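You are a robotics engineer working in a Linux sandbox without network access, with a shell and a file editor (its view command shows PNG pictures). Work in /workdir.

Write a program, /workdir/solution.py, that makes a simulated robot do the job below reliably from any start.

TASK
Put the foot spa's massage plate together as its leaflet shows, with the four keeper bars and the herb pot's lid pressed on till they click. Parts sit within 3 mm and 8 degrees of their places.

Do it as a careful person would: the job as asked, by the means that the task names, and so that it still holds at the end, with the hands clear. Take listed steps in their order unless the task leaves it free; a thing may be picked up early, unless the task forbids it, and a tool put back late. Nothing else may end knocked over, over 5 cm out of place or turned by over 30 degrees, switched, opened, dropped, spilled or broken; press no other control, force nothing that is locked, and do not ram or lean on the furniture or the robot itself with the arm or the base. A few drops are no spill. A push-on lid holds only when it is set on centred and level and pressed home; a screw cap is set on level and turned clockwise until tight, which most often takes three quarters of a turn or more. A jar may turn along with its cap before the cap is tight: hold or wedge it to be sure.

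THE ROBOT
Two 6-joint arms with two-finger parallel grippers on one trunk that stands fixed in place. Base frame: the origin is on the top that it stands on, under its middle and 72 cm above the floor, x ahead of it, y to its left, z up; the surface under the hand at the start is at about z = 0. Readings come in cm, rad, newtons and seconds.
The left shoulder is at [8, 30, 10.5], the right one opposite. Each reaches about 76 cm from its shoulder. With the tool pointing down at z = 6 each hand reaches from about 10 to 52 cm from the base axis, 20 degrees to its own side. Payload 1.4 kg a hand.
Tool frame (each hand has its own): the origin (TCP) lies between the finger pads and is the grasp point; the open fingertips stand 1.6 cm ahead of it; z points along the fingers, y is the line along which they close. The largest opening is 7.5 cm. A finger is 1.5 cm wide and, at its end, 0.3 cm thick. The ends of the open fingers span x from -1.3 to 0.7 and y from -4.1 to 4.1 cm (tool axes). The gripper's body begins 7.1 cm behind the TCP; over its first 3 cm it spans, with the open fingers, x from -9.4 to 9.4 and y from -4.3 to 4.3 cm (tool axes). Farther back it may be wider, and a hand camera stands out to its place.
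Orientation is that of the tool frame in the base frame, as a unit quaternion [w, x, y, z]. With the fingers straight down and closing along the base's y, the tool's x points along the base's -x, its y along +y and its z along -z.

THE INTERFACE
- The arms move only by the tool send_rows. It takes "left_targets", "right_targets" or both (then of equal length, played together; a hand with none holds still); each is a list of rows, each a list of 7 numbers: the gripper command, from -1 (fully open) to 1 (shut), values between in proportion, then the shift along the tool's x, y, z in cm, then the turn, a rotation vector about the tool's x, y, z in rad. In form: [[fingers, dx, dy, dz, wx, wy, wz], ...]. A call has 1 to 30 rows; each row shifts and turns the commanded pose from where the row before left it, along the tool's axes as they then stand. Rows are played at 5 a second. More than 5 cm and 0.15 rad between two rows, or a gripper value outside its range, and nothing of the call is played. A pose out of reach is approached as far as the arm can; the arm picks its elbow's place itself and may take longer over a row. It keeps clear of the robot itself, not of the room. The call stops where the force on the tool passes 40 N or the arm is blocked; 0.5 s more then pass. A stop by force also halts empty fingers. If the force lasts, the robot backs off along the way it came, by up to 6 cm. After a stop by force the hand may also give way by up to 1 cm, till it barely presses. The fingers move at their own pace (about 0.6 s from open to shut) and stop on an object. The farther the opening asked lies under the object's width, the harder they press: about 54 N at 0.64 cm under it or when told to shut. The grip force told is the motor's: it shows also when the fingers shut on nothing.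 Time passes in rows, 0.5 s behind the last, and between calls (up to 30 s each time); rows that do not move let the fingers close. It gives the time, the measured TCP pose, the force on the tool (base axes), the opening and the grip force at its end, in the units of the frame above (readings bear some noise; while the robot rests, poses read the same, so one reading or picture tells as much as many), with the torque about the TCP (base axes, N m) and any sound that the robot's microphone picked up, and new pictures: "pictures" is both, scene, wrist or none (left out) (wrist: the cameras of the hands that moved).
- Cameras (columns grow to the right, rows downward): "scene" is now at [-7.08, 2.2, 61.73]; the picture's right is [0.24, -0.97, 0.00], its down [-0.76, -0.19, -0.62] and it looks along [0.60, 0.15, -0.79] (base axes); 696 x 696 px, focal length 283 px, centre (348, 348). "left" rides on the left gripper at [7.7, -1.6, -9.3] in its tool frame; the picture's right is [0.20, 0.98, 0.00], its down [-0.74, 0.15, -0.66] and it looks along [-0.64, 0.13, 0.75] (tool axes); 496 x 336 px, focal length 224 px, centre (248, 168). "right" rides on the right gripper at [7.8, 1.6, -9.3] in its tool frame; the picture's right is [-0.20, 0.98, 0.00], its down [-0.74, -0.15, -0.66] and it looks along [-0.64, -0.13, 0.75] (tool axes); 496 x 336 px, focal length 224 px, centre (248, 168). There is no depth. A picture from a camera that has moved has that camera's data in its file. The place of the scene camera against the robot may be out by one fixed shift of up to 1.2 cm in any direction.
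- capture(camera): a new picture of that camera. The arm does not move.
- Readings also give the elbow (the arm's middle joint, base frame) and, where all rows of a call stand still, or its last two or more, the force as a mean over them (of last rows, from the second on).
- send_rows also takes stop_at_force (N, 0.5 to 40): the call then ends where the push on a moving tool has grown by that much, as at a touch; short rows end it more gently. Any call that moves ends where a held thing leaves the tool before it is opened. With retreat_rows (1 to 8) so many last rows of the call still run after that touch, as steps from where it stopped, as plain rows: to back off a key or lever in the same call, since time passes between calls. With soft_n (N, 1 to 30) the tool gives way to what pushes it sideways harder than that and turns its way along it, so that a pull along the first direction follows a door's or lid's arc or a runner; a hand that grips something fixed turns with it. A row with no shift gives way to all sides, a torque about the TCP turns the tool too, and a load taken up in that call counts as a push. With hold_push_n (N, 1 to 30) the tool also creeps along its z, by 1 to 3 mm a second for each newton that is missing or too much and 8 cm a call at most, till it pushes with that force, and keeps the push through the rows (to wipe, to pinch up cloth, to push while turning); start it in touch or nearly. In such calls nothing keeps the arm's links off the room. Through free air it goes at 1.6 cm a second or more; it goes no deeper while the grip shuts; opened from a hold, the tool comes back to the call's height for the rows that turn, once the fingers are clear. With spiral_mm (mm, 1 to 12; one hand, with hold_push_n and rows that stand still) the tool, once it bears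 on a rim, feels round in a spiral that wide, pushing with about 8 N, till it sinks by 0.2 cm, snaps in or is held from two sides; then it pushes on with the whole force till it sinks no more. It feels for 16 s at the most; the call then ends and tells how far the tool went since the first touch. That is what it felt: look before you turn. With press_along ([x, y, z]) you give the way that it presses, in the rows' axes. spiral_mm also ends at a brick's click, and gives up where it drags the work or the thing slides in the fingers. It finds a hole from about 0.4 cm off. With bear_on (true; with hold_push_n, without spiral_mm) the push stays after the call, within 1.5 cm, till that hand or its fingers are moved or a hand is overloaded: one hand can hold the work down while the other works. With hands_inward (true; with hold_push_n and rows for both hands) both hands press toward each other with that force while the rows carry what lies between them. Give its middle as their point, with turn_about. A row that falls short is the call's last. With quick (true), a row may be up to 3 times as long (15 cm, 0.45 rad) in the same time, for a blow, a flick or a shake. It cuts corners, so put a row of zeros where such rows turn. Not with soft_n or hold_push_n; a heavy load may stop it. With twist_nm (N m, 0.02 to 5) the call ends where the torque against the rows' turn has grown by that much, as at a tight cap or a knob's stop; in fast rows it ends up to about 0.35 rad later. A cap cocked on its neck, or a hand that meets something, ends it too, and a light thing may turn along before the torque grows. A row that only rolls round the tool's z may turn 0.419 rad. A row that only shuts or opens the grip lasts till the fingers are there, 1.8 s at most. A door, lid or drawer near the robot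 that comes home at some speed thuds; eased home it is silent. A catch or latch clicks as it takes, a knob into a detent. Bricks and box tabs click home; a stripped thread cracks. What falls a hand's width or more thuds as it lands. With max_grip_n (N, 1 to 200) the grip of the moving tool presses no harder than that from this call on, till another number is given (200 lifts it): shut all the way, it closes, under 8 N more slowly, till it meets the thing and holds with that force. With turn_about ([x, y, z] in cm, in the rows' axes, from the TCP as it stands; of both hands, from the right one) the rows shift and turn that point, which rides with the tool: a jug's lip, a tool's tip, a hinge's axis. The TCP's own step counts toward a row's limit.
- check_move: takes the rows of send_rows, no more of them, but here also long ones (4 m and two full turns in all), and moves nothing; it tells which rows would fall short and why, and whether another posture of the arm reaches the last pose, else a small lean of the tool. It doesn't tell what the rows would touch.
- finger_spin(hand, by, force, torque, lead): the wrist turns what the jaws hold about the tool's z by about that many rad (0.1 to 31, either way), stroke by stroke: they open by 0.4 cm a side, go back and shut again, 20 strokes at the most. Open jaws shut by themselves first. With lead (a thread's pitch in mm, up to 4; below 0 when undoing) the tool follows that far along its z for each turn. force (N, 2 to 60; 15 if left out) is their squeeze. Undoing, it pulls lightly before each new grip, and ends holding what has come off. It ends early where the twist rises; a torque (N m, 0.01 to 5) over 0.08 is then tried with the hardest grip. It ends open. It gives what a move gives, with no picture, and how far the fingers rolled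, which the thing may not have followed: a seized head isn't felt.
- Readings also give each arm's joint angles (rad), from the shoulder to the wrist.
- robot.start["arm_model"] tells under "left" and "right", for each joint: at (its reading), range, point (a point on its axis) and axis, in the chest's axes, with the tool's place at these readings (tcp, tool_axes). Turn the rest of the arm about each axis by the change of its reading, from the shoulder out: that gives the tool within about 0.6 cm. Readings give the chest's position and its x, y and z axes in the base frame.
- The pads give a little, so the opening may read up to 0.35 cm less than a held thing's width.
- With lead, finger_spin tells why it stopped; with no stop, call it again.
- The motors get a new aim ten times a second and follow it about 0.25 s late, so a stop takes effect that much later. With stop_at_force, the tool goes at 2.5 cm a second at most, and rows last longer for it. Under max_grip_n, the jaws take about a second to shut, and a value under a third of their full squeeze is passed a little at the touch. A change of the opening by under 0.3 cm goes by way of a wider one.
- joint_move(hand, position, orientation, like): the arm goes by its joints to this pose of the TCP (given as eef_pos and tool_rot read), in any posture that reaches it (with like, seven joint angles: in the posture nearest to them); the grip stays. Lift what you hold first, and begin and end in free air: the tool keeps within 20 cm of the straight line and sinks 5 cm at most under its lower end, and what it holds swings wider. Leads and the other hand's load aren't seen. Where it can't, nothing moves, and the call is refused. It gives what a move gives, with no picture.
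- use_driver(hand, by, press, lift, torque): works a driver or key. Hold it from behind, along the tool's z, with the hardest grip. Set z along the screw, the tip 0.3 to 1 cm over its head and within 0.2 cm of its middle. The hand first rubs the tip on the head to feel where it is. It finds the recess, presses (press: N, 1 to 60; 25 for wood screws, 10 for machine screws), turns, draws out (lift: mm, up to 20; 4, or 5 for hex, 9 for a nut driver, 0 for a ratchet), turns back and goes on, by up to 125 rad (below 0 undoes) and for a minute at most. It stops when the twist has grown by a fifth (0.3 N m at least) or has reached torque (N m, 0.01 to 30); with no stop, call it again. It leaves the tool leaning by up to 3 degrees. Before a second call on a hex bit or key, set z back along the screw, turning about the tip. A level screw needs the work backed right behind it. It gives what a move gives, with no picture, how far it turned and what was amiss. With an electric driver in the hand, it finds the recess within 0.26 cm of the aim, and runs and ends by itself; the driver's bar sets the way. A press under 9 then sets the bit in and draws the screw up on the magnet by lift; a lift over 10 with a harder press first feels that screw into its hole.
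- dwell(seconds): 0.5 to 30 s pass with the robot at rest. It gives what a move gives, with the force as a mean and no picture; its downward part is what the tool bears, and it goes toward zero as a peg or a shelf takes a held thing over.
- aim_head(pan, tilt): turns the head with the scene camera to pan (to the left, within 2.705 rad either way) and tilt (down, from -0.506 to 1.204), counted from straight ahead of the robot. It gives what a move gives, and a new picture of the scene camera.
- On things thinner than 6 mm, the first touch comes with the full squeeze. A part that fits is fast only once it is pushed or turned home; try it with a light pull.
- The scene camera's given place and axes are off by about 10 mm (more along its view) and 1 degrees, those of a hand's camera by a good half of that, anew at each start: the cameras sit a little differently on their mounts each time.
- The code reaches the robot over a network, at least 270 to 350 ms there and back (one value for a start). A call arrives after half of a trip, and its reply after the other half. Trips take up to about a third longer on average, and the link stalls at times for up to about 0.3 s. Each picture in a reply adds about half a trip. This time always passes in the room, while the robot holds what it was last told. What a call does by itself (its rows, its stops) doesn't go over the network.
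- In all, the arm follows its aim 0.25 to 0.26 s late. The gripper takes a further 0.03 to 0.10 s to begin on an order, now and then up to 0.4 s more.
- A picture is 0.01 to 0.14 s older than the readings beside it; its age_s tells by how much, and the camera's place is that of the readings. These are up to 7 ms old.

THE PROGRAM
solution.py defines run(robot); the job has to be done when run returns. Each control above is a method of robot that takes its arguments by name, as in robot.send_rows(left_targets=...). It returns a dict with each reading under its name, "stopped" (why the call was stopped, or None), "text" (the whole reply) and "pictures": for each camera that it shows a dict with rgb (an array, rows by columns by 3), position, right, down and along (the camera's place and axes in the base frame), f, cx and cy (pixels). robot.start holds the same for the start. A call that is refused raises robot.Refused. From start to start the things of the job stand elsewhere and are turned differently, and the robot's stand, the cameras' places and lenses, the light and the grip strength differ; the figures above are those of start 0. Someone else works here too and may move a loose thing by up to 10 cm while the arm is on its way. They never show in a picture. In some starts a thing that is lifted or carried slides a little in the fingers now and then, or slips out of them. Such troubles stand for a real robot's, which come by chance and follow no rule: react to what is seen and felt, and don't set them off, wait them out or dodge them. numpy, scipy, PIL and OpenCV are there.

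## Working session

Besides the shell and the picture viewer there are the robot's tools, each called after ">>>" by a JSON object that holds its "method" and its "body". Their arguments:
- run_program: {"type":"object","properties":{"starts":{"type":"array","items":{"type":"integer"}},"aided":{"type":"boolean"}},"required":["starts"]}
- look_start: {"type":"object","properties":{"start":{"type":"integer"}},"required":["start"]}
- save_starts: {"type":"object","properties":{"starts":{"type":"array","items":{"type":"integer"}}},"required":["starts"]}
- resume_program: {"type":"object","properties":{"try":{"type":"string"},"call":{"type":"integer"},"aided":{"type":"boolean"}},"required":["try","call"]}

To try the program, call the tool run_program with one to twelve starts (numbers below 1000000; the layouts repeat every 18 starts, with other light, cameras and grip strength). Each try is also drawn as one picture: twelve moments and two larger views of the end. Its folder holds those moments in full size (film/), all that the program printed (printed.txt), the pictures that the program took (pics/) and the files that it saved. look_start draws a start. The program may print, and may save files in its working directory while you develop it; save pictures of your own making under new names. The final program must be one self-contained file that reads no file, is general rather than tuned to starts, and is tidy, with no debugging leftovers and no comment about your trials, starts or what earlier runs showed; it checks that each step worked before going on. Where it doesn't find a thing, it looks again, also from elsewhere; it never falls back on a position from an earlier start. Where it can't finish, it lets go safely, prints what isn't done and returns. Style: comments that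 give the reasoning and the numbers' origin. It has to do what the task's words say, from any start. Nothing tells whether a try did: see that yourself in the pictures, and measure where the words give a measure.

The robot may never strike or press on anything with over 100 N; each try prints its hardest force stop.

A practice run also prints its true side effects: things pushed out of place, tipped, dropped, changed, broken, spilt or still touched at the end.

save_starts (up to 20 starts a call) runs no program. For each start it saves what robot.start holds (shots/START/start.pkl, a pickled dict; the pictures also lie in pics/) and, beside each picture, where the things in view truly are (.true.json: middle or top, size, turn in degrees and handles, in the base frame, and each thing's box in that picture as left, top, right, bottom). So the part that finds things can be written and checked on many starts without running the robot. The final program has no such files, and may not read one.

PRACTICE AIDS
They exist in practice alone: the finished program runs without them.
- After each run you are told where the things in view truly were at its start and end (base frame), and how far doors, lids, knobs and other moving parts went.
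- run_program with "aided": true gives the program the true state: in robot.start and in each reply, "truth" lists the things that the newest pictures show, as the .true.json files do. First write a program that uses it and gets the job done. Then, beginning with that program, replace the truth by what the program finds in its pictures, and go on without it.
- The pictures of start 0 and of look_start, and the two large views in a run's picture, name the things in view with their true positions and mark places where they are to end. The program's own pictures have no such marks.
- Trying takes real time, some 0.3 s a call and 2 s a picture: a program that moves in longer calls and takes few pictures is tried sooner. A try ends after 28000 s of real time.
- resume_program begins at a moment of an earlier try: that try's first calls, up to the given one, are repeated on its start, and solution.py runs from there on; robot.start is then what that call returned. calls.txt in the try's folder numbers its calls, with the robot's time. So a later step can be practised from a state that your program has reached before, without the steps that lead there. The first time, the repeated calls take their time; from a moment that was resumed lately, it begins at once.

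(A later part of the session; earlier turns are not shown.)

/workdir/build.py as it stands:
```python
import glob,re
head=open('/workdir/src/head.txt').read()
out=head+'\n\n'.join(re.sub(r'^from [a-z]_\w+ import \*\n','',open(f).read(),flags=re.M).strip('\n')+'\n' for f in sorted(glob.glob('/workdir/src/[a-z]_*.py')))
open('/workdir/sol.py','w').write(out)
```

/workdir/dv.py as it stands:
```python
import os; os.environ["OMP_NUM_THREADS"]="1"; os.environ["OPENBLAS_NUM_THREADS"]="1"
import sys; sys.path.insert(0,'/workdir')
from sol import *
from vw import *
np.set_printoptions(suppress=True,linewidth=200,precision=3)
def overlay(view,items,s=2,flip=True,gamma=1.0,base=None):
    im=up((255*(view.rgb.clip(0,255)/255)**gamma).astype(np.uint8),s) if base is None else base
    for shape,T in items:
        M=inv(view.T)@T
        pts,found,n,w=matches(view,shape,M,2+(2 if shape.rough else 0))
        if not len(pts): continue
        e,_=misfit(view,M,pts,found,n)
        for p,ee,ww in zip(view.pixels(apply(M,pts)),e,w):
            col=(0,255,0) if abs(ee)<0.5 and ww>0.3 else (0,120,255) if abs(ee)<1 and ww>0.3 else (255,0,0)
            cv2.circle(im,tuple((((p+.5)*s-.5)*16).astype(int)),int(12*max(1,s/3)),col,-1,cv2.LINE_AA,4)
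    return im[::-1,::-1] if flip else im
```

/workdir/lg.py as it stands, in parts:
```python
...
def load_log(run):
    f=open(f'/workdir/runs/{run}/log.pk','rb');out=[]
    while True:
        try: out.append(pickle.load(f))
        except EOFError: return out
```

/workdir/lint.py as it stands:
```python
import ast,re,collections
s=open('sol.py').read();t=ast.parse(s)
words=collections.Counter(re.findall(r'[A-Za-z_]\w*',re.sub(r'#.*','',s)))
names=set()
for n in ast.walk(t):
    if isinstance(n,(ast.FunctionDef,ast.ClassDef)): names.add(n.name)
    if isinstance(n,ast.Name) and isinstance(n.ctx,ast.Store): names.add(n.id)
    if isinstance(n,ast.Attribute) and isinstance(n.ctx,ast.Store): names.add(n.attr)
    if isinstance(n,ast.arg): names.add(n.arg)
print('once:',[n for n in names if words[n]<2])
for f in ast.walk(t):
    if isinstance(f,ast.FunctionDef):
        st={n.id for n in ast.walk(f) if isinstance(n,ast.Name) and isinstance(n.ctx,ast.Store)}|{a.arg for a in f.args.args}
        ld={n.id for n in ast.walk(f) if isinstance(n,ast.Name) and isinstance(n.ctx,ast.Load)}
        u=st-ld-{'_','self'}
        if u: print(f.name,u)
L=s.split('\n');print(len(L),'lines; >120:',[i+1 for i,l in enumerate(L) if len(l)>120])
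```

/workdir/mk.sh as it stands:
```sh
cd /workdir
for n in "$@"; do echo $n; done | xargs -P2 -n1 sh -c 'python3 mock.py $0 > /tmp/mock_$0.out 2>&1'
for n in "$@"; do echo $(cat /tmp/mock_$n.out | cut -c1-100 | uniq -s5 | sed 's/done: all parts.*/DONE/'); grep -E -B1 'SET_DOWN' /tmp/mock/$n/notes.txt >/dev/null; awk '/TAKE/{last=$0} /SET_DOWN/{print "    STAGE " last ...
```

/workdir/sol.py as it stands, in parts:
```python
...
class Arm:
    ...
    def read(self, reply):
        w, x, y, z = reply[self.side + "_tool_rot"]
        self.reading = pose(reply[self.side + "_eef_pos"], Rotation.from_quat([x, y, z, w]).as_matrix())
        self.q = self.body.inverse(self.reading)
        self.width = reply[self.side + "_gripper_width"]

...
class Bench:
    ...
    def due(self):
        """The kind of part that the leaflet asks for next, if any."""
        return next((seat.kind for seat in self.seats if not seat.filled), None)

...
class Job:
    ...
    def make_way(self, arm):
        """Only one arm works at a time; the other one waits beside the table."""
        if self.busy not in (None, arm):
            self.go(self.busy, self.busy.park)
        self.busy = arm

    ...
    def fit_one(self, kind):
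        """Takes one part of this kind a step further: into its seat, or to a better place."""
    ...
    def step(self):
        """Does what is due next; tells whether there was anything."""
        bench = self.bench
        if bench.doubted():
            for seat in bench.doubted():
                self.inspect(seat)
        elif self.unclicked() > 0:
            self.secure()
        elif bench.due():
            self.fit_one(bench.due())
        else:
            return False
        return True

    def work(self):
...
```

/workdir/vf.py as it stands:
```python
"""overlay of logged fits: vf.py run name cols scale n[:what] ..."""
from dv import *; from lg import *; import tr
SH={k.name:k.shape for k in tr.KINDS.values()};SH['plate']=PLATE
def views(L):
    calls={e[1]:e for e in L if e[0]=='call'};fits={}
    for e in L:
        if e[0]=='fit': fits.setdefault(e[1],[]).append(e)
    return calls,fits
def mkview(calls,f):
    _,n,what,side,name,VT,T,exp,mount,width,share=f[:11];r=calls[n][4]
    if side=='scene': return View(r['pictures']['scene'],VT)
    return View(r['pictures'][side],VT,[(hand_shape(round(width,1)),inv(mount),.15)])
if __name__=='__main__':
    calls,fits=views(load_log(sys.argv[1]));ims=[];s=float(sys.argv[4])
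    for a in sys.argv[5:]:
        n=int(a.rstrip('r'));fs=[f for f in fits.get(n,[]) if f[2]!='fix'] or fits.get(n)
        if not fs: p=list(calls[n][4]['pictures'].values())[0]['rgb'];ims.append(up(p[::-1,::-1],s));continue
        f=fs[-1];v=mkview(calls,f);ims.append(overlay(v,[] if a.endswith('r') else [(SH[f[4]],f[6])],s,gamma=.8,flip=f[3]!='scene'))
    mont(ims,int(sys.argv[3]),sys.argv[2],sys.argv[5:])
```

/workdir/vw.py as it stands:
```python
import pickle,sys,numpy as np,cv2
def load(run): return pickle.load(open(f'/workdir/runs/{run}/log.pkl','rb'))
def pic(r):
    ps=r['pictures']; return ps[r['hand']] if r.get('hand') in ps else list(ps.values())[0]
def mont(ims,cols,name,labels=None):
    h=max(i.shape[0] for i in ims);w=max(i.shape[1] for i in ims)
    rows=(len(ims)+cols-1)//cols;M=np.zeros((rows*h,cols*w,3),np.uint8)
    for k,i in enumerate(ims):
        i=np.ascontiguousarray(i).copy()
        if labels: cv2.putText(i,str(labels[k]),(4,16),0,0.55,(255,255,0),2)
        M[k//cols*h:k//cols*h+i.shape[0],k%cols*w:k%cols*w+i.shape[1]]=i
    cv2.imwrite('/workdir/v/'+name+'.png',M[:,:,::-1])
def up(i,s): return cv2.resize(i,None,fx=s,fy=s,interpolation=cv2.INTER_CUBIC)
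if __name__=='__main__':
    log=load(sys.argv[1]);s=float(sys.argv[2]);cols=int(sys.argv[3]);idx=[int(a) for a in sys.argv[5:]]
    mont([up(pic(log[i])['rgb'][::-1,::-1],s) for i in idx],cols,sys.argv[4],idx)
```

```bash
cd /workdir && cat > w3.py <<'E'
from dv import *; from lg import *
L=load_log('029_start219');last=None
for e in L:
    if e[0]=='call' and 180<=e[1] and e[4].get('truth') and e[4].get('pictures'):
        t=e[4]['truth']
        s=[(x['centre'],x['tilt'],x['yaw']) for x in t if x['name']=='keeper bar' and x['centre'][2]>4]+[(x['centre'],x['yaw']) for x in t if x['name']=='massage plate']
        if s and s!=last: print(e[1],s)
        last=s
E
python3 w3.py | cut -c1-200; for x in "010_start9 379" "012_start13 400"; do set -- $x; grep -B6 -A3 "\[$2 t" runs/$1/notes.txt | cut -c1-120; done
```

```text
185 [([45.3, 7.6, 7.2], 6, 90.0), ([45.3, -4.0, 2.8], -90.0)]
188 [([45.3, 7.5, 5.7], 1, 90.0), ([45.3, -4.0, 2.8], -90.0)]
202 [([45.3, 7.5, 4.5], 0, 90.0), ([45.3, -4.0, 2.8], -90.0)]
210 [([45.3, 7.5, 4.5], 0, 90.0), ([45.6, -15.4, 7.3], 1, 90.0), ([45.3, -4.0, 2.8], -90.0)]
213 [([45.3, 7.5, 4.5], 0, 90.0), ([45.2, -15.5, 5.8], 1, 90.0), ([45.3, -4.0, 2.8], -90.0)]
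220 [([45.3, 7.5, 4.5], 0, 90.0), ([45.3, -15.5, 4.5], 0, 90.0), ([45.3, -4.0, 2.8], -90.0)]
232 [([45.3, 7.5, 4.5], 0, 90.0), ([45.3, -15.5, 4.5], 0, 90.0)]
236 [([45.3, 7.5, 4.5], 0, 90.0), ([45.3, -15.5, 4.5], 0, 90.0), ([45.3, -4.0, 2.8], -90.0)]
245 [([45.3, 7.5, 4.5], 0, 90.0), ([45.3, -15.5, 4.5], 0, 90.0), ([45.4, -8.2, 7.0], 1, -88.0), ([45.3, -4.0, 2.8], -90.0)]
248 [([45.3, 7.5, 4.5], 0, 90.0), ([45.3, -15.5, 4.5], 0, 90.0), ([45.4, -8.3, 5.8], 2, -90.0), ([45.3, -4.0, 2.8], -90.0)]
259 [([45.4, 7.5, 4.5], 0, 90.0), ([45.3, -15.5, 4.5], 0, 90.0), ([45.3, -8.5, 4.5], 0, -91.0), ([45.3, -4.0, 2.8], -90.0)]
274 [([45.4, 7.5, 4.5], 0, 90.0), ([45.3, -15.5, 4.5], 0, 90.0), ([45.3, -8.5, 4.5], 0, -91.0)]
286 [([45.4, 7.5, 4.5], 0, 90.0), ([45.3, -15.5, 4.5], 0, 88.0), ([24.7, 19.5, 4.3], 57, -73.0), ([45.3, -8.5, 4.5], 0, -91.0), ([45.3, -4.0, 2.8], -90.0)]
295 [([45.4, 7.5, 4.5], 0, 90.0), ([45.3, -15.5, 4.5], 0, 88.0), ([45.3, -8.5, 4.5], 0, -91.0), ([45.3, -4.0, 2.8], -90.0)]
319 [([45.4, 7.4, 4.5], 0, 90.0), ([45.3, -15.6, 4.5], 0, 89.0), ([45.3, -8.6, 4.5], 0, -91.0), ([45.3, -4.1, 2.8], -90.0)]
328 [([45.4, 7.4, 4.5], 0, 90.0), ([45.3, -15.6, 4.5], 0, 89.0), ([45.3, -8.6, 4.5], 0, -91.0)]
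335 [([45.4, 7.4, 4.5], 0, 90.0), ([45.3, -15.6, 4.5], 0, 89.0), ([24.6, -15.8, 4.7], 34, -89.0), ([45.3, -8.6, 4.5], 0, -91.0), ([45.4, -4.1, 2.8], -90.0)]
344 [([45.4, 7.4, 4.5], 0, 90.0), ([45.3, -15.6, 4.5], 0, 89.0), ([45.3, -8.6, 4.5], 0, -91.0), ([45.4, -4.1, 2.8], -90.0)]
351 [([45.4, 7.4, 4.5], 0, 90.0), ([45.3, -15.6, 4.5], 0, 89.0), ([45.3, 0.8, 7.1], 0, -90.0), ([45.3, -8.6, 4.5], 0, -91.0), ([45.4, -4.1, 2.8], -90.0)]
353 [([45.4, 7.4, 4.5], 0, 90.0), ([45.3, -15.6, 4.5], 0, 89.0), ([45.3, 0.6, 5.6], 0, -90.0), ([45.3, -8.6, 4.5], 0, -91.0), ([45.4, -4.1, 2.8], -90.0)]
362 [([45.4, 7.4, 4.5], 0, 90.0), ([45.3, -15.6, 4.5], 0, 89.0), ([45.4, 0.4, 4.5], 0, -90.0), ([45.3, -8.6, 4.5], 0, -91.0), ([45.4, -4.1, 2.8], -90.0)]
392 [([45.4, 7.5, 4.5], 0, 90.0), ([45.3, -15.5, 4.5], 0, 89.0), ([45.4, 0.5, 4.5], 0, -90.0), ([45.3, -8.5, 4.5], 0, -91.0), ([45.4, -4.0, 2.8], -90.0)]
407 [([45.4, 7.5, 4.5], 0, 90.0), ([45.3, -15.5, 4.5], 0, 89.0), ([45.4, 0.5, 4.5], 0, -90.0), ([45.4, -8.5, 4.5], 0, -91.0), ([45.4, -4.0, 2.8], -90.0)]
  settled in 4 (-0.6 -2.4 -4.6 | -0.7 0.1 -0.1)
  368 fix r 0.79/175 (0.0 -2.6 0.3 | -0.5 -0.0 -0.2)
  368 hand r 0.89/67 (6.5 -0.1 2.2 | 0.0 -28.9 -0.4)
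  miss (3.3 -8.9 4.7 | 28.3 7.7 -0.0)
  settled in 4 (-0.7 -0.3 -1.3 | -0.2 -0.0 -0.1)
  down: 0.3:1.16/16N 0.1:1.09/19N -0.1:1.05/21N -0.3:1.00/22N  (-2.3 0.0 9.9 | 0.5 1.1 -0.8)
  [379 t903.7] heard: pop
  381 fix r 0.84/208 (0.4 2.6 2.2 | 0.2 -0.0 0.0)
  381 check r 0.80/70 (-0.2 1.5 5.4 | -0.3 -0.3 -1.4)
  TRUTH [0.  0.1 0.1] 105.0 0
   settled in 1 (-0.5 -0.4 0.7 | -0.5 0.5 -0.2)
   392 fix r 0.76/386 (-0.0 -0.4 0.3 | 0.0 -0.0 -0.1)
   392 hand 0.83/88 (-0.1 -0.0 0.1 | -0.5 -0.2 0.1)
   settled in 3 (-0.2 -0.4 0.2 | 0.1 -0.0 -0.2)
  395 lower [42.5 -20.0 3.2] tilt 7 pitch 6 side 2 roll 19 (-0.2 -0.4 17.2 | 0.1 -0.0 -0.2)
   lowered in 1 (1.4 0.7 0.2 | 0.1 -0.4 -0.1) [-0.3, 0.3, 0.8] True
    [400 t1000.9] heard: pop
   401 fix r 0.65/545 (0.3 -1.5 -0.7 | -0.0 -0.0 -0.2)
   401 check 0.90/75 (1.3 -0.3 -4.5 | 0.3 5.1 -0.0) NO
401 t1002 PRESS
```

```bash
cd /workdir && cat > w3.py <<'E'
from dv import *; from lg import *
for run,nm in(('029_start212','herb pot'),('029_start219','keeper bar')):
  L=load_log(run);last=None
  for e in L:
    if e[0]=='call' and e[4].get('truth') and e[4].get('pictures'):
        t=e[4]['truth']
        s=[(x['centre'],x['tilt'],x['yaw']) for x in t if x['name']==nm and (nm=='herb pot' or x['centre'][0]<20 and x['centre'][1]<-15)]
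        if s and s!=last: print(run,e[1],s,e[4].get('left_eef_pos'),e[4].get('right_eef_pos'))
        if s: last=s;print('   seen',e[1]) if 200<e[1]<290 else 0
E
python3 w3.py | cut -c1-200 | tr '\n' ';' | sed 's/;029/\n029/g; s/   seen//g'; echo; grep -E "TAKE|ROLL|SET_DOWN" runs/029_start212/notes.txt | cut -c1-120 | tail -12
```

```text
029_start212 2 [([25.0, -6.7, 2.3], 0, -79.0)] [15.87, 53.8, 13.96] [15.83, -53.82, 13.97]; 204; 215; 222; 230; 238
029_start212 245 [([27.0, -12.6, 2.3], 0, -74.0)] [21.56, -3.8, 8.38] [18.55, -52.8, 14.09]; 245; 248; 256; 259; 268; 276; 279
029_start212 306 [([48.8, 1.0, 5.6], 1, 3.0)] [48.31, 0.78, 7.63] [18.39, -52.47, 13.97]
029_start212 309 [([49.2, 0.9, 4.3], 1, 3.0)] [48.7, 0.67, 6.23] [18.39, -52.46, 13.97]
029_start212 316 [([49.4, 0.9, 2.9], 0, 3.0)] [48.6, 1.01, 9.19] [18.39, -52.46, 13.98]
029_start219 2 [([16.2, -22.2, 1.1], 4, 93.0)] [15.91, 53.85, 14.01] [16.0, -53.94, 14.0]; 202; 210; 213; 220; 232; 236; 245; 248; 259
029_start219 269 [([12.1, -28.1, 0.6], 0, 103.0)] [16.35, -21.35, 8.41] [16.44, -54.53, 13.86]; 269; 274; 277;
174 t413 TAKE keeper bar right [23.7 -19.5 1.5] tilt 14 pitch 7 side -10 roll -50 gap 1.2 at 2.4
193 t458 TAKE keeper bar left [26.4 21.1 1.5] tilt 14 pitch 5 side 13 roll 74 gap 1.2 at 2.4
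216 t509 TAKE keeper bar left [17.3 20.2 0.6] tilt 0 pitch 2 side -0 roll 29 gap 1.2 at 2.5
220 t520 ROLL
220 t520 SET_DOWN
231 t542 TAKE keeper bar left [27.0 15.9 1.4] tilt 0 pitch 1 side -1 roll 93 gap 1.2 at -6.0
236 t555 ROLL
249 t582 TAKE keeper bar left [23.2 -3.8 1.5] tilt 14 pitch 10 side -13 roll -58 gap 1.2 at 2.4
269 t628 TAKE keeper bar right [29.7 -19.6 1.5] tilt 14 pitch 2 side -12 roll -72 gap 1.2 at -2.4
300 t706 TAKE herb pot left [25.2 -13.9 2.3] tilt 21 pitch 18 side 14 roll 43 gap 1.2 
320 t749 TAKE pumice disc left [14.2 -14.6 1.7] tilt 7 pitch 9 side 0 roll 4 gap 1.2 
340 t795 TAKE herb pot lid left [6.5 -9.6 0.8] tilt 21 pitch 2 side 20 roll -89 gap 1.2 
```

```bash
cd /workdir && python3 vf.py 029_start212 w 2 1.3 238r 245r && cat > w1.py <<'E'
from dv import *; from lg import *
L=load_log('029_start212');calls={e[1]:e for e in L if e[0]=='call'}
for n in range(236,246):
    _,_,name,kw,r=calls[n]
    if name!='send_rows': continue
    w,x,y,z=r['left_tool_rot'];R=Rotation.from_quat([x,y,z,w]).as_matrix()
    print(n,name,len(kw['left_targets']),r['t'],r['left_eef_pos'],R[:,2].round(2),r['left_gripper_width'],r['left_force'],r.get('heard'),[(x['name'][:8],x['centre']) for x in r.get('truth') or [] if r['pictures'] and abs(x['centre'][1]+5)<9 and x['centre'][0]<30])
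E
python3 w1.py
```

```text
236 send_rows 8 554.6 [31.61, 21.92, 7.24] [ 0.02 -0.   -1.  ] 1.07 [0.8, 0.0, -1.1] None []
237 send_rows 28 561.1 [18.51, -2.38, 6.0] [ 0.03 -0.84 -0.54] 1.06 [-0.3, 0.3, 0.9] None []
238 send_rows 1 562.1 [18.55, -2.43, 6.08] [ 0.03 -0.84 -0.54] 1.06 [0.6, 0.1, 1.7] None [('pumice d', [16.0, -13.5, 1.7]), ('herb pot', [25.0, -6.7, 2.3]), ('keeper b', [24.7, -2.7, 4.9]), ('herb pot', [8.2, -8.8, 0.8])]
239 send_rows 8 564.7 [18.57, -2.6, 3.57] [ 0.03 -0.84 -0.54] 1.06 [-0.6, 0.8, 2.3] None []
240 send_rows 5 566.8 [18.49, -2.95, 2.86] [ 0.02 -0.86 -0.51] 1.06 [-0.9, 2.9, 2.5] None []
241 send_rows 4 568.6 [18.51, -2.99, 2.88] [ 0.02 -0.86 -0.51] 2.35 [0.3, -0.1, 0.7] None []
242 send_rows 11 571.7 [18.64, 2.54, 5.09] [ 0.03 -0.87 -0.5 ] 2.35 [1.6, -2.2, -1.0] None []
244 send_rows 15 576.9 [21.51, -3.79, 8.39] [ 0.14 -0.03 -0.99] 7.49 [-1.1, 0.0, 2.1] None []
245 send_rows 1 577.9 [21.56, -3.8, 8.38] [ 0.14 -0.03 -0.99] 7.49 [-0.6, 1.6, 1.0] None [('pumice d', [16.0, -13.5, 1.7]), ('herb pot', [27.0, -12.6, 2.3]), ('keeper b', [24.8, -2.7, 1.5]), ('herb pot', [8.2, -8.8, 0.8])]
```

View /workdir/v/w.png

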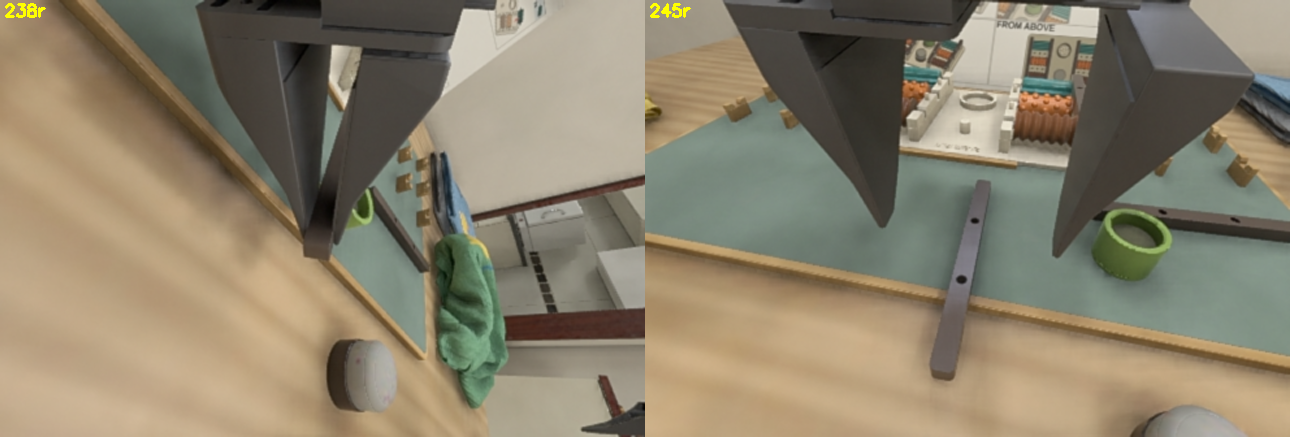

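```bash
cd /workdir && grep -n "self.fit_one(bench.due())" -A3 src/*.py && cat ed.py && python3 - <<'E'
import glob
f=[f for f in glob.glob('src/*.py') if 'self.fit_one(bench.due())' in open(f).read()][0]
s=open(f).read()
s=s.replace("""            self.fit_one(bench.due())
        else:
""","""            self.fit_one(bench.due())
        elif self.busy:                  # a part may yet be heard to come off while the hand withdraws
            self.make_way(None)
        else:
""")
open(f,'w').write(s)
E
python3 build.py; python3 lint.py; bash mk.sh 3 8; cp sol.py solution.py; cp sol.py final_030.py; cp -r src src_030; md5sum solution.py
```

```text
src/k_job.py:517:            self.fit_one(bench.due())
src/k_job.py-518-        else:
src/k_job.py-519-            return False
src/k_job.py-520-        return True
def sub(f,a,b):
    f='/workdir/src/'+f if f[1]=='_' and f[0]<'l' else f
    s=open(f).read();assert s.count(a)==1,(f,a,s.count(a));open(f,'w').write(s.replace(a,b))
def between(f,a,b,new):
    f='/workdir/src/'+f;s=open(f).read();assert s.count(a)==1,(f,a,s.count(a));i=s.index(a);j=s.index(b,i+len(a));open(f,'w').write(s[:i]+new+s[j:])
once: ['run']
2212 lines; >120: []
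--- 3 13 [256] DONE cpu 25 sim 588 calls 256
--- 8 13 [254] DONE cpu 24 sim 566 calls 254
38483ea497fd7b6b896831480ad02cf1  solution.py
```

>>> {"method": "run_program", "body": {"starts": [223,224,225,226,227,228]}}

```text
start 223: the program ran to its end; ended at 743 s after 325 calls; force stops 0; side effects: none; picture: runs/030_start223/film.png
truly, at the start (base frame, cm): ribbed brown roller middle [51.4, 3.5, 2.6], turned -90.0 degrees; ribbed brown roller middle [39.4, -41.5, 2.6], turned -90.0 degrees; knobbed orange roller middle [51.4, -41.5, 2.6], turned -90.0 degrees; knobbed orange roller middle [39.4, 3.5, 2.6], turned -90.0 degrees; fluted teal roller middle [45.4, 3.5, 2.6], turned -90.0 degrees; fluted teal roller middle [45.4, -41.5, 2.6], turned -90.0 degrees; pumice disc middle [23.5, -29.3, 2.6], turned 127.0 degrees; herb pot middle [31.2, -20.0, 2.3], turned 113.0 degrees; keeper bar middle [17.6, -13.4, 1.1], turned 84.0 degrees; keeper bar middle [28.0, 2.5, 1.5], turned 139.0 degrees; keeper bar middle [13.4, -0.9, 0.6], turned -156.0 degrees; herb pot lid middle [14.9, -20.9, 0.8], turned -127.0 degrees; yellow t-shirt middle [34.6, 25.4, 3.0]; massage plate middle [45.3, -19.0, 2.8], turned -90.0 degrees; massage work board middle [38.5, -19.0, 1.4], turned -90.0 degrees; massage leaflet middle [67.0, -19.0, 13.3], turned -90.0 degrees
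truly, at the end (base frame, cm): ribbed brown roller middle [40.3, -11.0, 3.3], turned -90.0 degrees; ribbed brown roller middle [40.3, -27.0, 3.3], turned 91.0 degrees; knobbed orange roller middle [45.4, -27.0, 3.3], turned 90.0 degrees; knobbed orange roller middle [45.4, -11.0, 3.3], turned -90.0 degrees; fluted teal roller middle [50.3, -11.0, 3.3], turned -90.0 degrees; fluted teal roller middle [50.4, -26.9, 3.3], turned -90.0 degrees; pumice disc middle [41.4, -19.0, 3.2], turned 170.0 degrees; herb pot middle [49.4, -19.0, 2.9], turned -85.0 degrees; keeper bar middle [45.3, -30.5, 4.5], turned 90.0 degrees; keeper bar middle [45.3, -14.5, 4.5], turned 90.0 degrees; keeper bar middle [45.3, -23.5, 4.5], turned -90.0 degrees; keeper bar middle [45.3, -7.5, 4.5], turned 90.0 degrees; herb pot lid middle [49.4, -19.0, 4.6], turned -180.0 degrees; green t-shirt middle [33.9, -61.0, 2.6]; yellow t-shirt middle [34.6, 25.4, 3.0]; massage work board middle [38.5, -19.0, 1.4], turned -90.0 degrees
truly, parts that move: flat batteries drawer slides from 0 (shut) to 90 (open) mm: 0 at the start, 0 to 0 on the way, 0 at the end
trouble: the herb pot lid is not where it was seen
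done: all parts are in place; the bars and the lid clicked

start 224: the program ran to its end; ended at 766 s after 330 calls; force stops 0; side effects: none; picture: runs/030_start224/film.png
truly, at the start (base frame, cm): ribbed brown roller middle [51.4, 23.5, 2.6], turned -90.0 degrees; ribbed brown roller middle [39.4, -21.5, 2.6], turned -90.0 degrees; knobbed orange roller middle [51.4, -21.5, 2.6], turned -90.0 degrees; knobbed orange roller middle [39.4, 23.5, 2.6], turned -90.0 degrees; fluted teal roller middle [45.4, 23.5, 2.6], turned -90.0 degrees; fluted teal roller middle [45.4, -21.5, 2.6], turned -90.0 degrees; pumice disc middle [31.0, 17.8, 2.6], turned -118.0 degrees; herb pot middle [24.8, -4.2, 2.3], turned -35.0 degrees; keeper bar middle [31.5, -18.5, 1.5], turned 3.0 degrees; keeper bar middle [19.9, 18.2, 0.6], turned -2.0 degrees; keeper bar middle [23.4, -16.7, 1.5], turned 176.0 degrees; keeper bar middle [25.5, 20.5, 1.5], turned 2.0 degrees; herb pot lid middle [20.8, 2.8, 1.4], turned 12.0 degrees; green t-shirt middle [33.9, -41.0, 2.6]; yellow t-shirt middle [34.6, 45.4, 3.0]; folded child's t-shirt middle [59.0, -44.0, 3.1], turned -89.0 degrees
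truly, at the end (base frame, cm): ribbed brown roller middle [40.3, 9.0, 3.3], turned 89.0 degrees; ribbed brown roller middle [40.4, -7.0, 3.3], turned -90.0 degrees; knobbed orange roller middle [45.4, -7.0, 3.3], turned 90.0 degrees; knobbed orange roller middle [45.3, 9.0, 3.3], turned -90.0 degrees; fluted teal roller middle [50.4, 9.1, 3.3], turned -90.0 degrees; fluted teal roller middle [50.4, -7.0, 3.3], turned -89.0 degrees; pumice disc middle [41.3, 1.0, 3.2], turned -158.0 degrees; herb pot middle [49.4, 1.1, 2.9], turned -12.0 degrees; keeper bar middle [45.4, -3.5, 4.5], turned -90.0 degrees; keeper bar middle [45.4, 5.5, 4.5], turned 90.0 degrees; keeper bar middle [45.4, -10.5, 4.5], turned 90.0 degrees; keeper bar middle [45.3, 12.5, 4.5], turned 91.0 degrees; herb pot lid middle [49.4, 1.1, 4.6], turned -59.0 degrees; green t-shirt middle [33.9, -41.0, 2.6]; yellow t-shirt middle [34.6, 45.4, 3.0]; folded child's t-shirt middle [59.0, -44.0, 3.1], turned -89.0 degrees
trouble: the pumice disc slipped out of the fingers
done: all parts are in place; the bars and the lid clicked

start 225: the program ran to its end; ended at 750 s after 321 calls; force stops 0; side effects: none; picture: runs/030_start225/film.png
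truly, at the start (base frame, cm): ribbed brown roller middle [51.4, 13.5, 2.6], turned -90.0 degrees; ribbed brown roller middle [39.4, -31.5, 2.6], turned -90.0 degrees; knobbed orange roller middle [51.4, -31.5, 2.6], turned -90.0 degrees; knobbed orange roller middle [39.4, 13.5, 2.6], turned -90.0 degrees; fluted teal roller middle [45.4, 13.5, 2.6], turned -90.0 degrees; fluted teal roller middle [45.4, -31.5, 2.6], turned -90.0 degrees; pumice disc middle [14.7, -19.5, 1.7], turned 174.0 degrees; herb pot middle [20.0, -26.8, 1.9], turned -3.0 degrees; keeper bar middle [29.1, -31.6, 1.5], turned 178.0 degrees; keeper bar middle [15.0, 2.1, 0.6], turned -43.0 degrees; keeper bar middle [24.3, -32.6, 1.5], turned 2.0 degrees; keeper bar middle [25.9, 3.6, 1.5], turned -163.0 degrees; herb pot lid middle [16.8, -12.6, 0.8], turned 35.0 degrees; yellow t-shirt middle [34.6, 35.4, 3.0]; massage plate middle [45.3, -9.0, 2.8], turned -90.0 degrees; massage work board middle [38.5, -9.0, 1.4], turned -90.0 degrees
truly, at the end (base frame, cm): ribbed brown roller middle [40.3, -1.0, 3.3], turned 90.0 degrees; ribbed brown roller middle [40.4, -17.0, 3.3], turned -90.0 degrees; knobbed orange roller middle [45.4, -16.9, 3.3], turned -90.0 degrees; knobbed orange roller middle [45.4, -0.9, 3.3], turned -90.0 degrees; fluted teal roller middle [50.4, -0.9, 3.3], turned -90.0 degrees; fluted teal roller middle [50.4, -16.9, 3.3], turned 90.0 degrees; pumice disc middle [41.3, -9.0, 3.2], turned 176.0 degrees; herb pot middle [49.3, -8.9, 2.9], turned -39.0 degrees; keeper bar middle [45.3, -4.5, 4.5], turned -90.0 degrees; keeper bar middle [45.3, 2.5, 4.5], turned 90.0 degrees; keeper bar middle [45.3, -13.5, 4.5], turned 90.0 degrees; keeper bar middle [45.3, -20.5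, 4.5], turned 90.0 degrees; herb pot lid middle [49.3, -8.9, 4.6], turned 0.0 degrees; green t-shirt middle [33.9, -51.0, 2.6]; yellow t-shirt middle [34.6, 35.4, 3.0]; folded child's t-shirt middle [59.0, -54.0, 3.1], turned -89.0 degrees
done: all parts are in place; the bars and the lid clicked

start 226: the program ran to its end; ended at 795 s after 334 calls; force stops 0; side effects: none; picture: runs/030_start226/film.png
truly, at the start (base frame, cm): ribbed brown roller middle [51.4, 23.5, 2.6], turned -90.0 degrees; ribbed brown roller middle [39.4, -21.5, 2.6], turned -90.0 degrees; knobbed orange roller middle [51.4, -21.5, 2.6], turned -90.0 degrees; knobbed orange roller middle [39.4, 23.5, 2.6], turned -90.0 degrees; fluted teal roller middle [45.4, 23.5, 2.6], turned -90.0 degrees; fluted teal roller middle [45.4, -21.5, 2.6], turned -90.0 degrees; pumice disc middle [20.2, 16.3, 2.3], turned -25.0 degrees; herb pot middle [32.8, -2.5, 2.3], turned -175.0 degrees; keeper bar middle [18.1, -5.7, 1.2], turned 102.0 degrees; keeper bar middle [19.5, 4.8, 1.2], turned -60.0 degrees; keeper bar middle [20.1, -13.4, 1.3], turned 59.0 degrees; keeper bar middle [28.5, 23.5, 1.5], turned 169.0 degrees; herb pot lid middle [14.4, -23.2, 0.8], turned 90.0 degrees; green t-shirt middle [33.9, -41.0, 2.6]; yellow t-shirt middle [34.6, 45.4, 3.0]; folded child's t-shirt middle [59.0, -44.0, 3.1], turned -89.0 degrees
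truly, at the end (base frame, cm): ribbed brown roller middle [40.5, 9.0, 3.3], turned -90.0 degrees; ribbed brown roller middle [40.4, -7.0, 3.3], turned -90.0 degrees; knobbed orange roller middle [45.4, -7.0, 3.3], turned 90.0 degrees; knobbed orange roller middle [45.5, 9.1, 3.3], turned -90.0 degrees; fluted teal roller middle [50.4, 9.1, 3.3], turned -90.0 degrees; fluted teal roller middle [50.4, -7.0, 3.3], turned -90.0 degrees; pumice disc middle [41.4, 1.0, 3.2], turned -128.0 degrees; herb pot middle [49.5, 1.0, 2.9], turned -150.0 degrees; keeper bar middle [45.4, -10.5, 4.5], turned 90.0 degrees; keeper bar middle [45.4, 5.5, 4.5], turned 90.0 degrees; keeper bar middle [45.4, -3.5, 4.5], turned -90.0 degrees; keeper bar middle [45.4, 12.5, 4.5], turned -90.0 degrees; herb pot lid middle [49.5, 1.0, 4.6], turned -91.0 degrees; yellow t-shirt middle [34.6, 45.4, 3.0]; green t-shirt middle [33.9, -41.0, 2.6]
trouble: the pumice disc is not where it was seen
done: all parts are in place; the bars and the lid clicked

start 227: the program ran to its end; ended at 855 s after 348 calls; force stops 0; side effects: none; picture: runs/030_start227/film.png
truly, at the start (base frame, cm): ribbed brown roller middle [51.4, 13.5, 2.6], turned -90.0 degrees; ribbed brown roller middle [39.4, -31.5, 2.6], turned -90.0 degrees; knobbed orange roller middle [51.4, -31.5, 2.6], turned -90.0 degrees; knobbed orange roller middle [39.4, 13.5, 2.6], turned -90.0 degrees; fluted teal roller middle [45.4, 13.5, 2.6], turned -90.0 degrees; fluted teal roller middle [45.4, -31.5, 2.6], turned -90.0 degrees; pumice disc middle [24.8, 19.0, 2.6], turned 104.0 degrees; herb pot middle [17.5, 13.0, 1.4], turned 50.0 degrees; keeper bar middle [26.0, -34.4, 1.5], turned -40.0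 degrees; keeper bar middle [22.8, -7.9, 1.5], turned 76.0 degrees; keeper bar middle [20.7, -21.4, 1.4], turned 128.0 degrees; keeper bar middle [19.8, 1.1, 1.3], turned -95.0 degrees; herb pot lid middle [24.1, 10.5, 1.7], turned 58.0 degrees; yellow t-shirt middle [34.6, 35.4, 3.0]; massage plate middle [45.3, -9.0, 2.8], turned -90.0 degrees; massage work board middle [38.5, -9.0, 1.4], turned -90.0 degrees
truly, at the end (base frame, cm): ribbed brown roller middle [40.4, -1.0, 3.3], turned -90.0 degrees; ribbed brown roller middle [40.4, -17.1, 3.3], turned 90.0 degrees; knobbed orange roller middle [45.4, -17.0, 3.3], turned -90.0 degrees; knobbed orange roller middle [45.3, -1.0, 3.3], turned -90.0 degrees; fluted teal roller middle [50.3, -0.9, 3.3], turned -90.0 degrees; fluted teal roller middle [50.3, -17.0, 3.3], turned 90.0 degrees; pumice disc middle [41.4, -9.0, 3.2], turned -133.0 degrees; herb pot middle [49.4, -8.9, 2.9], turned -13.0 degrees; keeper bar middle [45.3, -20.5, 4.5], turned -90.0 degrees; keeper bar middle [45.3, 2.5, 4.5], turned 90.0 degrees; keeper bar middle [45.3, -4.5, 4.5], turned 90.0 degrees; keeper bar middle [45.3, -13.5, 4.5], turned 90.0 degrees; herb pot lid middle [49.4, -8.9, 4.6], turned 16.0 degrees; green t-shirt middle [34.0, -50.9, 2.5]; yellow t-shirt middle [34.6, 35.4, 3.0]; folded child's t-shirt middle [59.0, -54.0, 3.1], turned -89.0 degrees
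done: all parts are in place; the bars and the lid clicked

start 228: the program ran to its end; ended at 805 s after 330 calls; force stops 0; side effects: none; picture: runs/030_start228/film.png
truly, at the start (base frame, cm): ribbed brown roller middle [46.4, 18.5, 2.6], turned -90.0 degrees; ribbed brown roller middle [34.4, -26.5, 2.6], turned -90.0 degrees; knobbed orange roller middle [46.4, -26.5, 2.6], turned -90.0 degrees; knobbed orange roller middle [34.4, 18.5, 2.6], turned -90.0 degrees; fluted teal roller middle [40.4, 18.5, 2.6], turned -90.0 degrees; fluted teal roller middle [40.4, -26.5, 2.6], turned -90.0 degrees; pumice disc middle [45.4, 26.7, 2.2], turned 156.0 degrees; herb pot middle [19.2, 4.2, 2.3], turned -87.0 degrees; keeper bar middle [11.4, -8.3, 0.6], turned -152.0 degrees; keeper bar middle [26.5, 15.5, 1.5], turned -2.0 degrees; keeper bar middle [40.0, -34.0, 1.1], turned -80.0 degrees; keeper bar middle [10.6, 15.6, 0.6], turned -164.0 degrees; herb pot lid middle [28.8, -24.0, 1.7], turned -161.0 degrees; yellow t-shirt middle [29.6, 40.4, 3.0]; green t-shirt middle [28.9, -46.0, 2.6]; folded child's t-shirt middle [54.0, -49.0, 3.1], turned -89.0 degrees
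truly, at the end (base frame, cm): ribbed brown roller middle [35.4, 4.0, 3.3], turned -90.0 degrees; ribbed brown roller middle [35.3, -12.0, 3.3], turned -91.0 degrees; knobbed orange roller middle [40.4, -12.0, 3.3], turned 90.0 degrees; knobbed orange roller middle [40.4, 4.0, 3.3], turned -90.0 degrees; fluted teal roller middle [45.3, 3.9, 3.3], turned -90.0 degrees; fluted teal roller middle [45.4, -12.0, 3.3], turned 90.0 degrees; pumice disc middle [36.3, -4.0, 3.2], turned 0.0 degrees; herb pot middle [44.3, -3.9, 2.9], turned -131.0 degrees; keeper bar middle [40.3, -8.5, 4.5], turned 90.0 degrees; keeper bar middle [40.4, 7.5, 4.5], turned 89.0 degrees; keeper bar middle [40.3, -15.5, 4.5], turned -90.0 degrees; keeper bar middle [40.3, 0.5, 4.5], turned 89.0 degrees; herb pot lid middle [44.3, -3.9, 4.6], turned 105.0 degrees; green t-shirt middle [28.9, -46.0, 2.6]; yellow t-shirt middle [29.6, 40.4, 3.0]; folded child's t-shirt middle [54.0, -49.0, 3.1], turned -89.0 degrees
done: all parts are in place; the bars and the lid clicked
```

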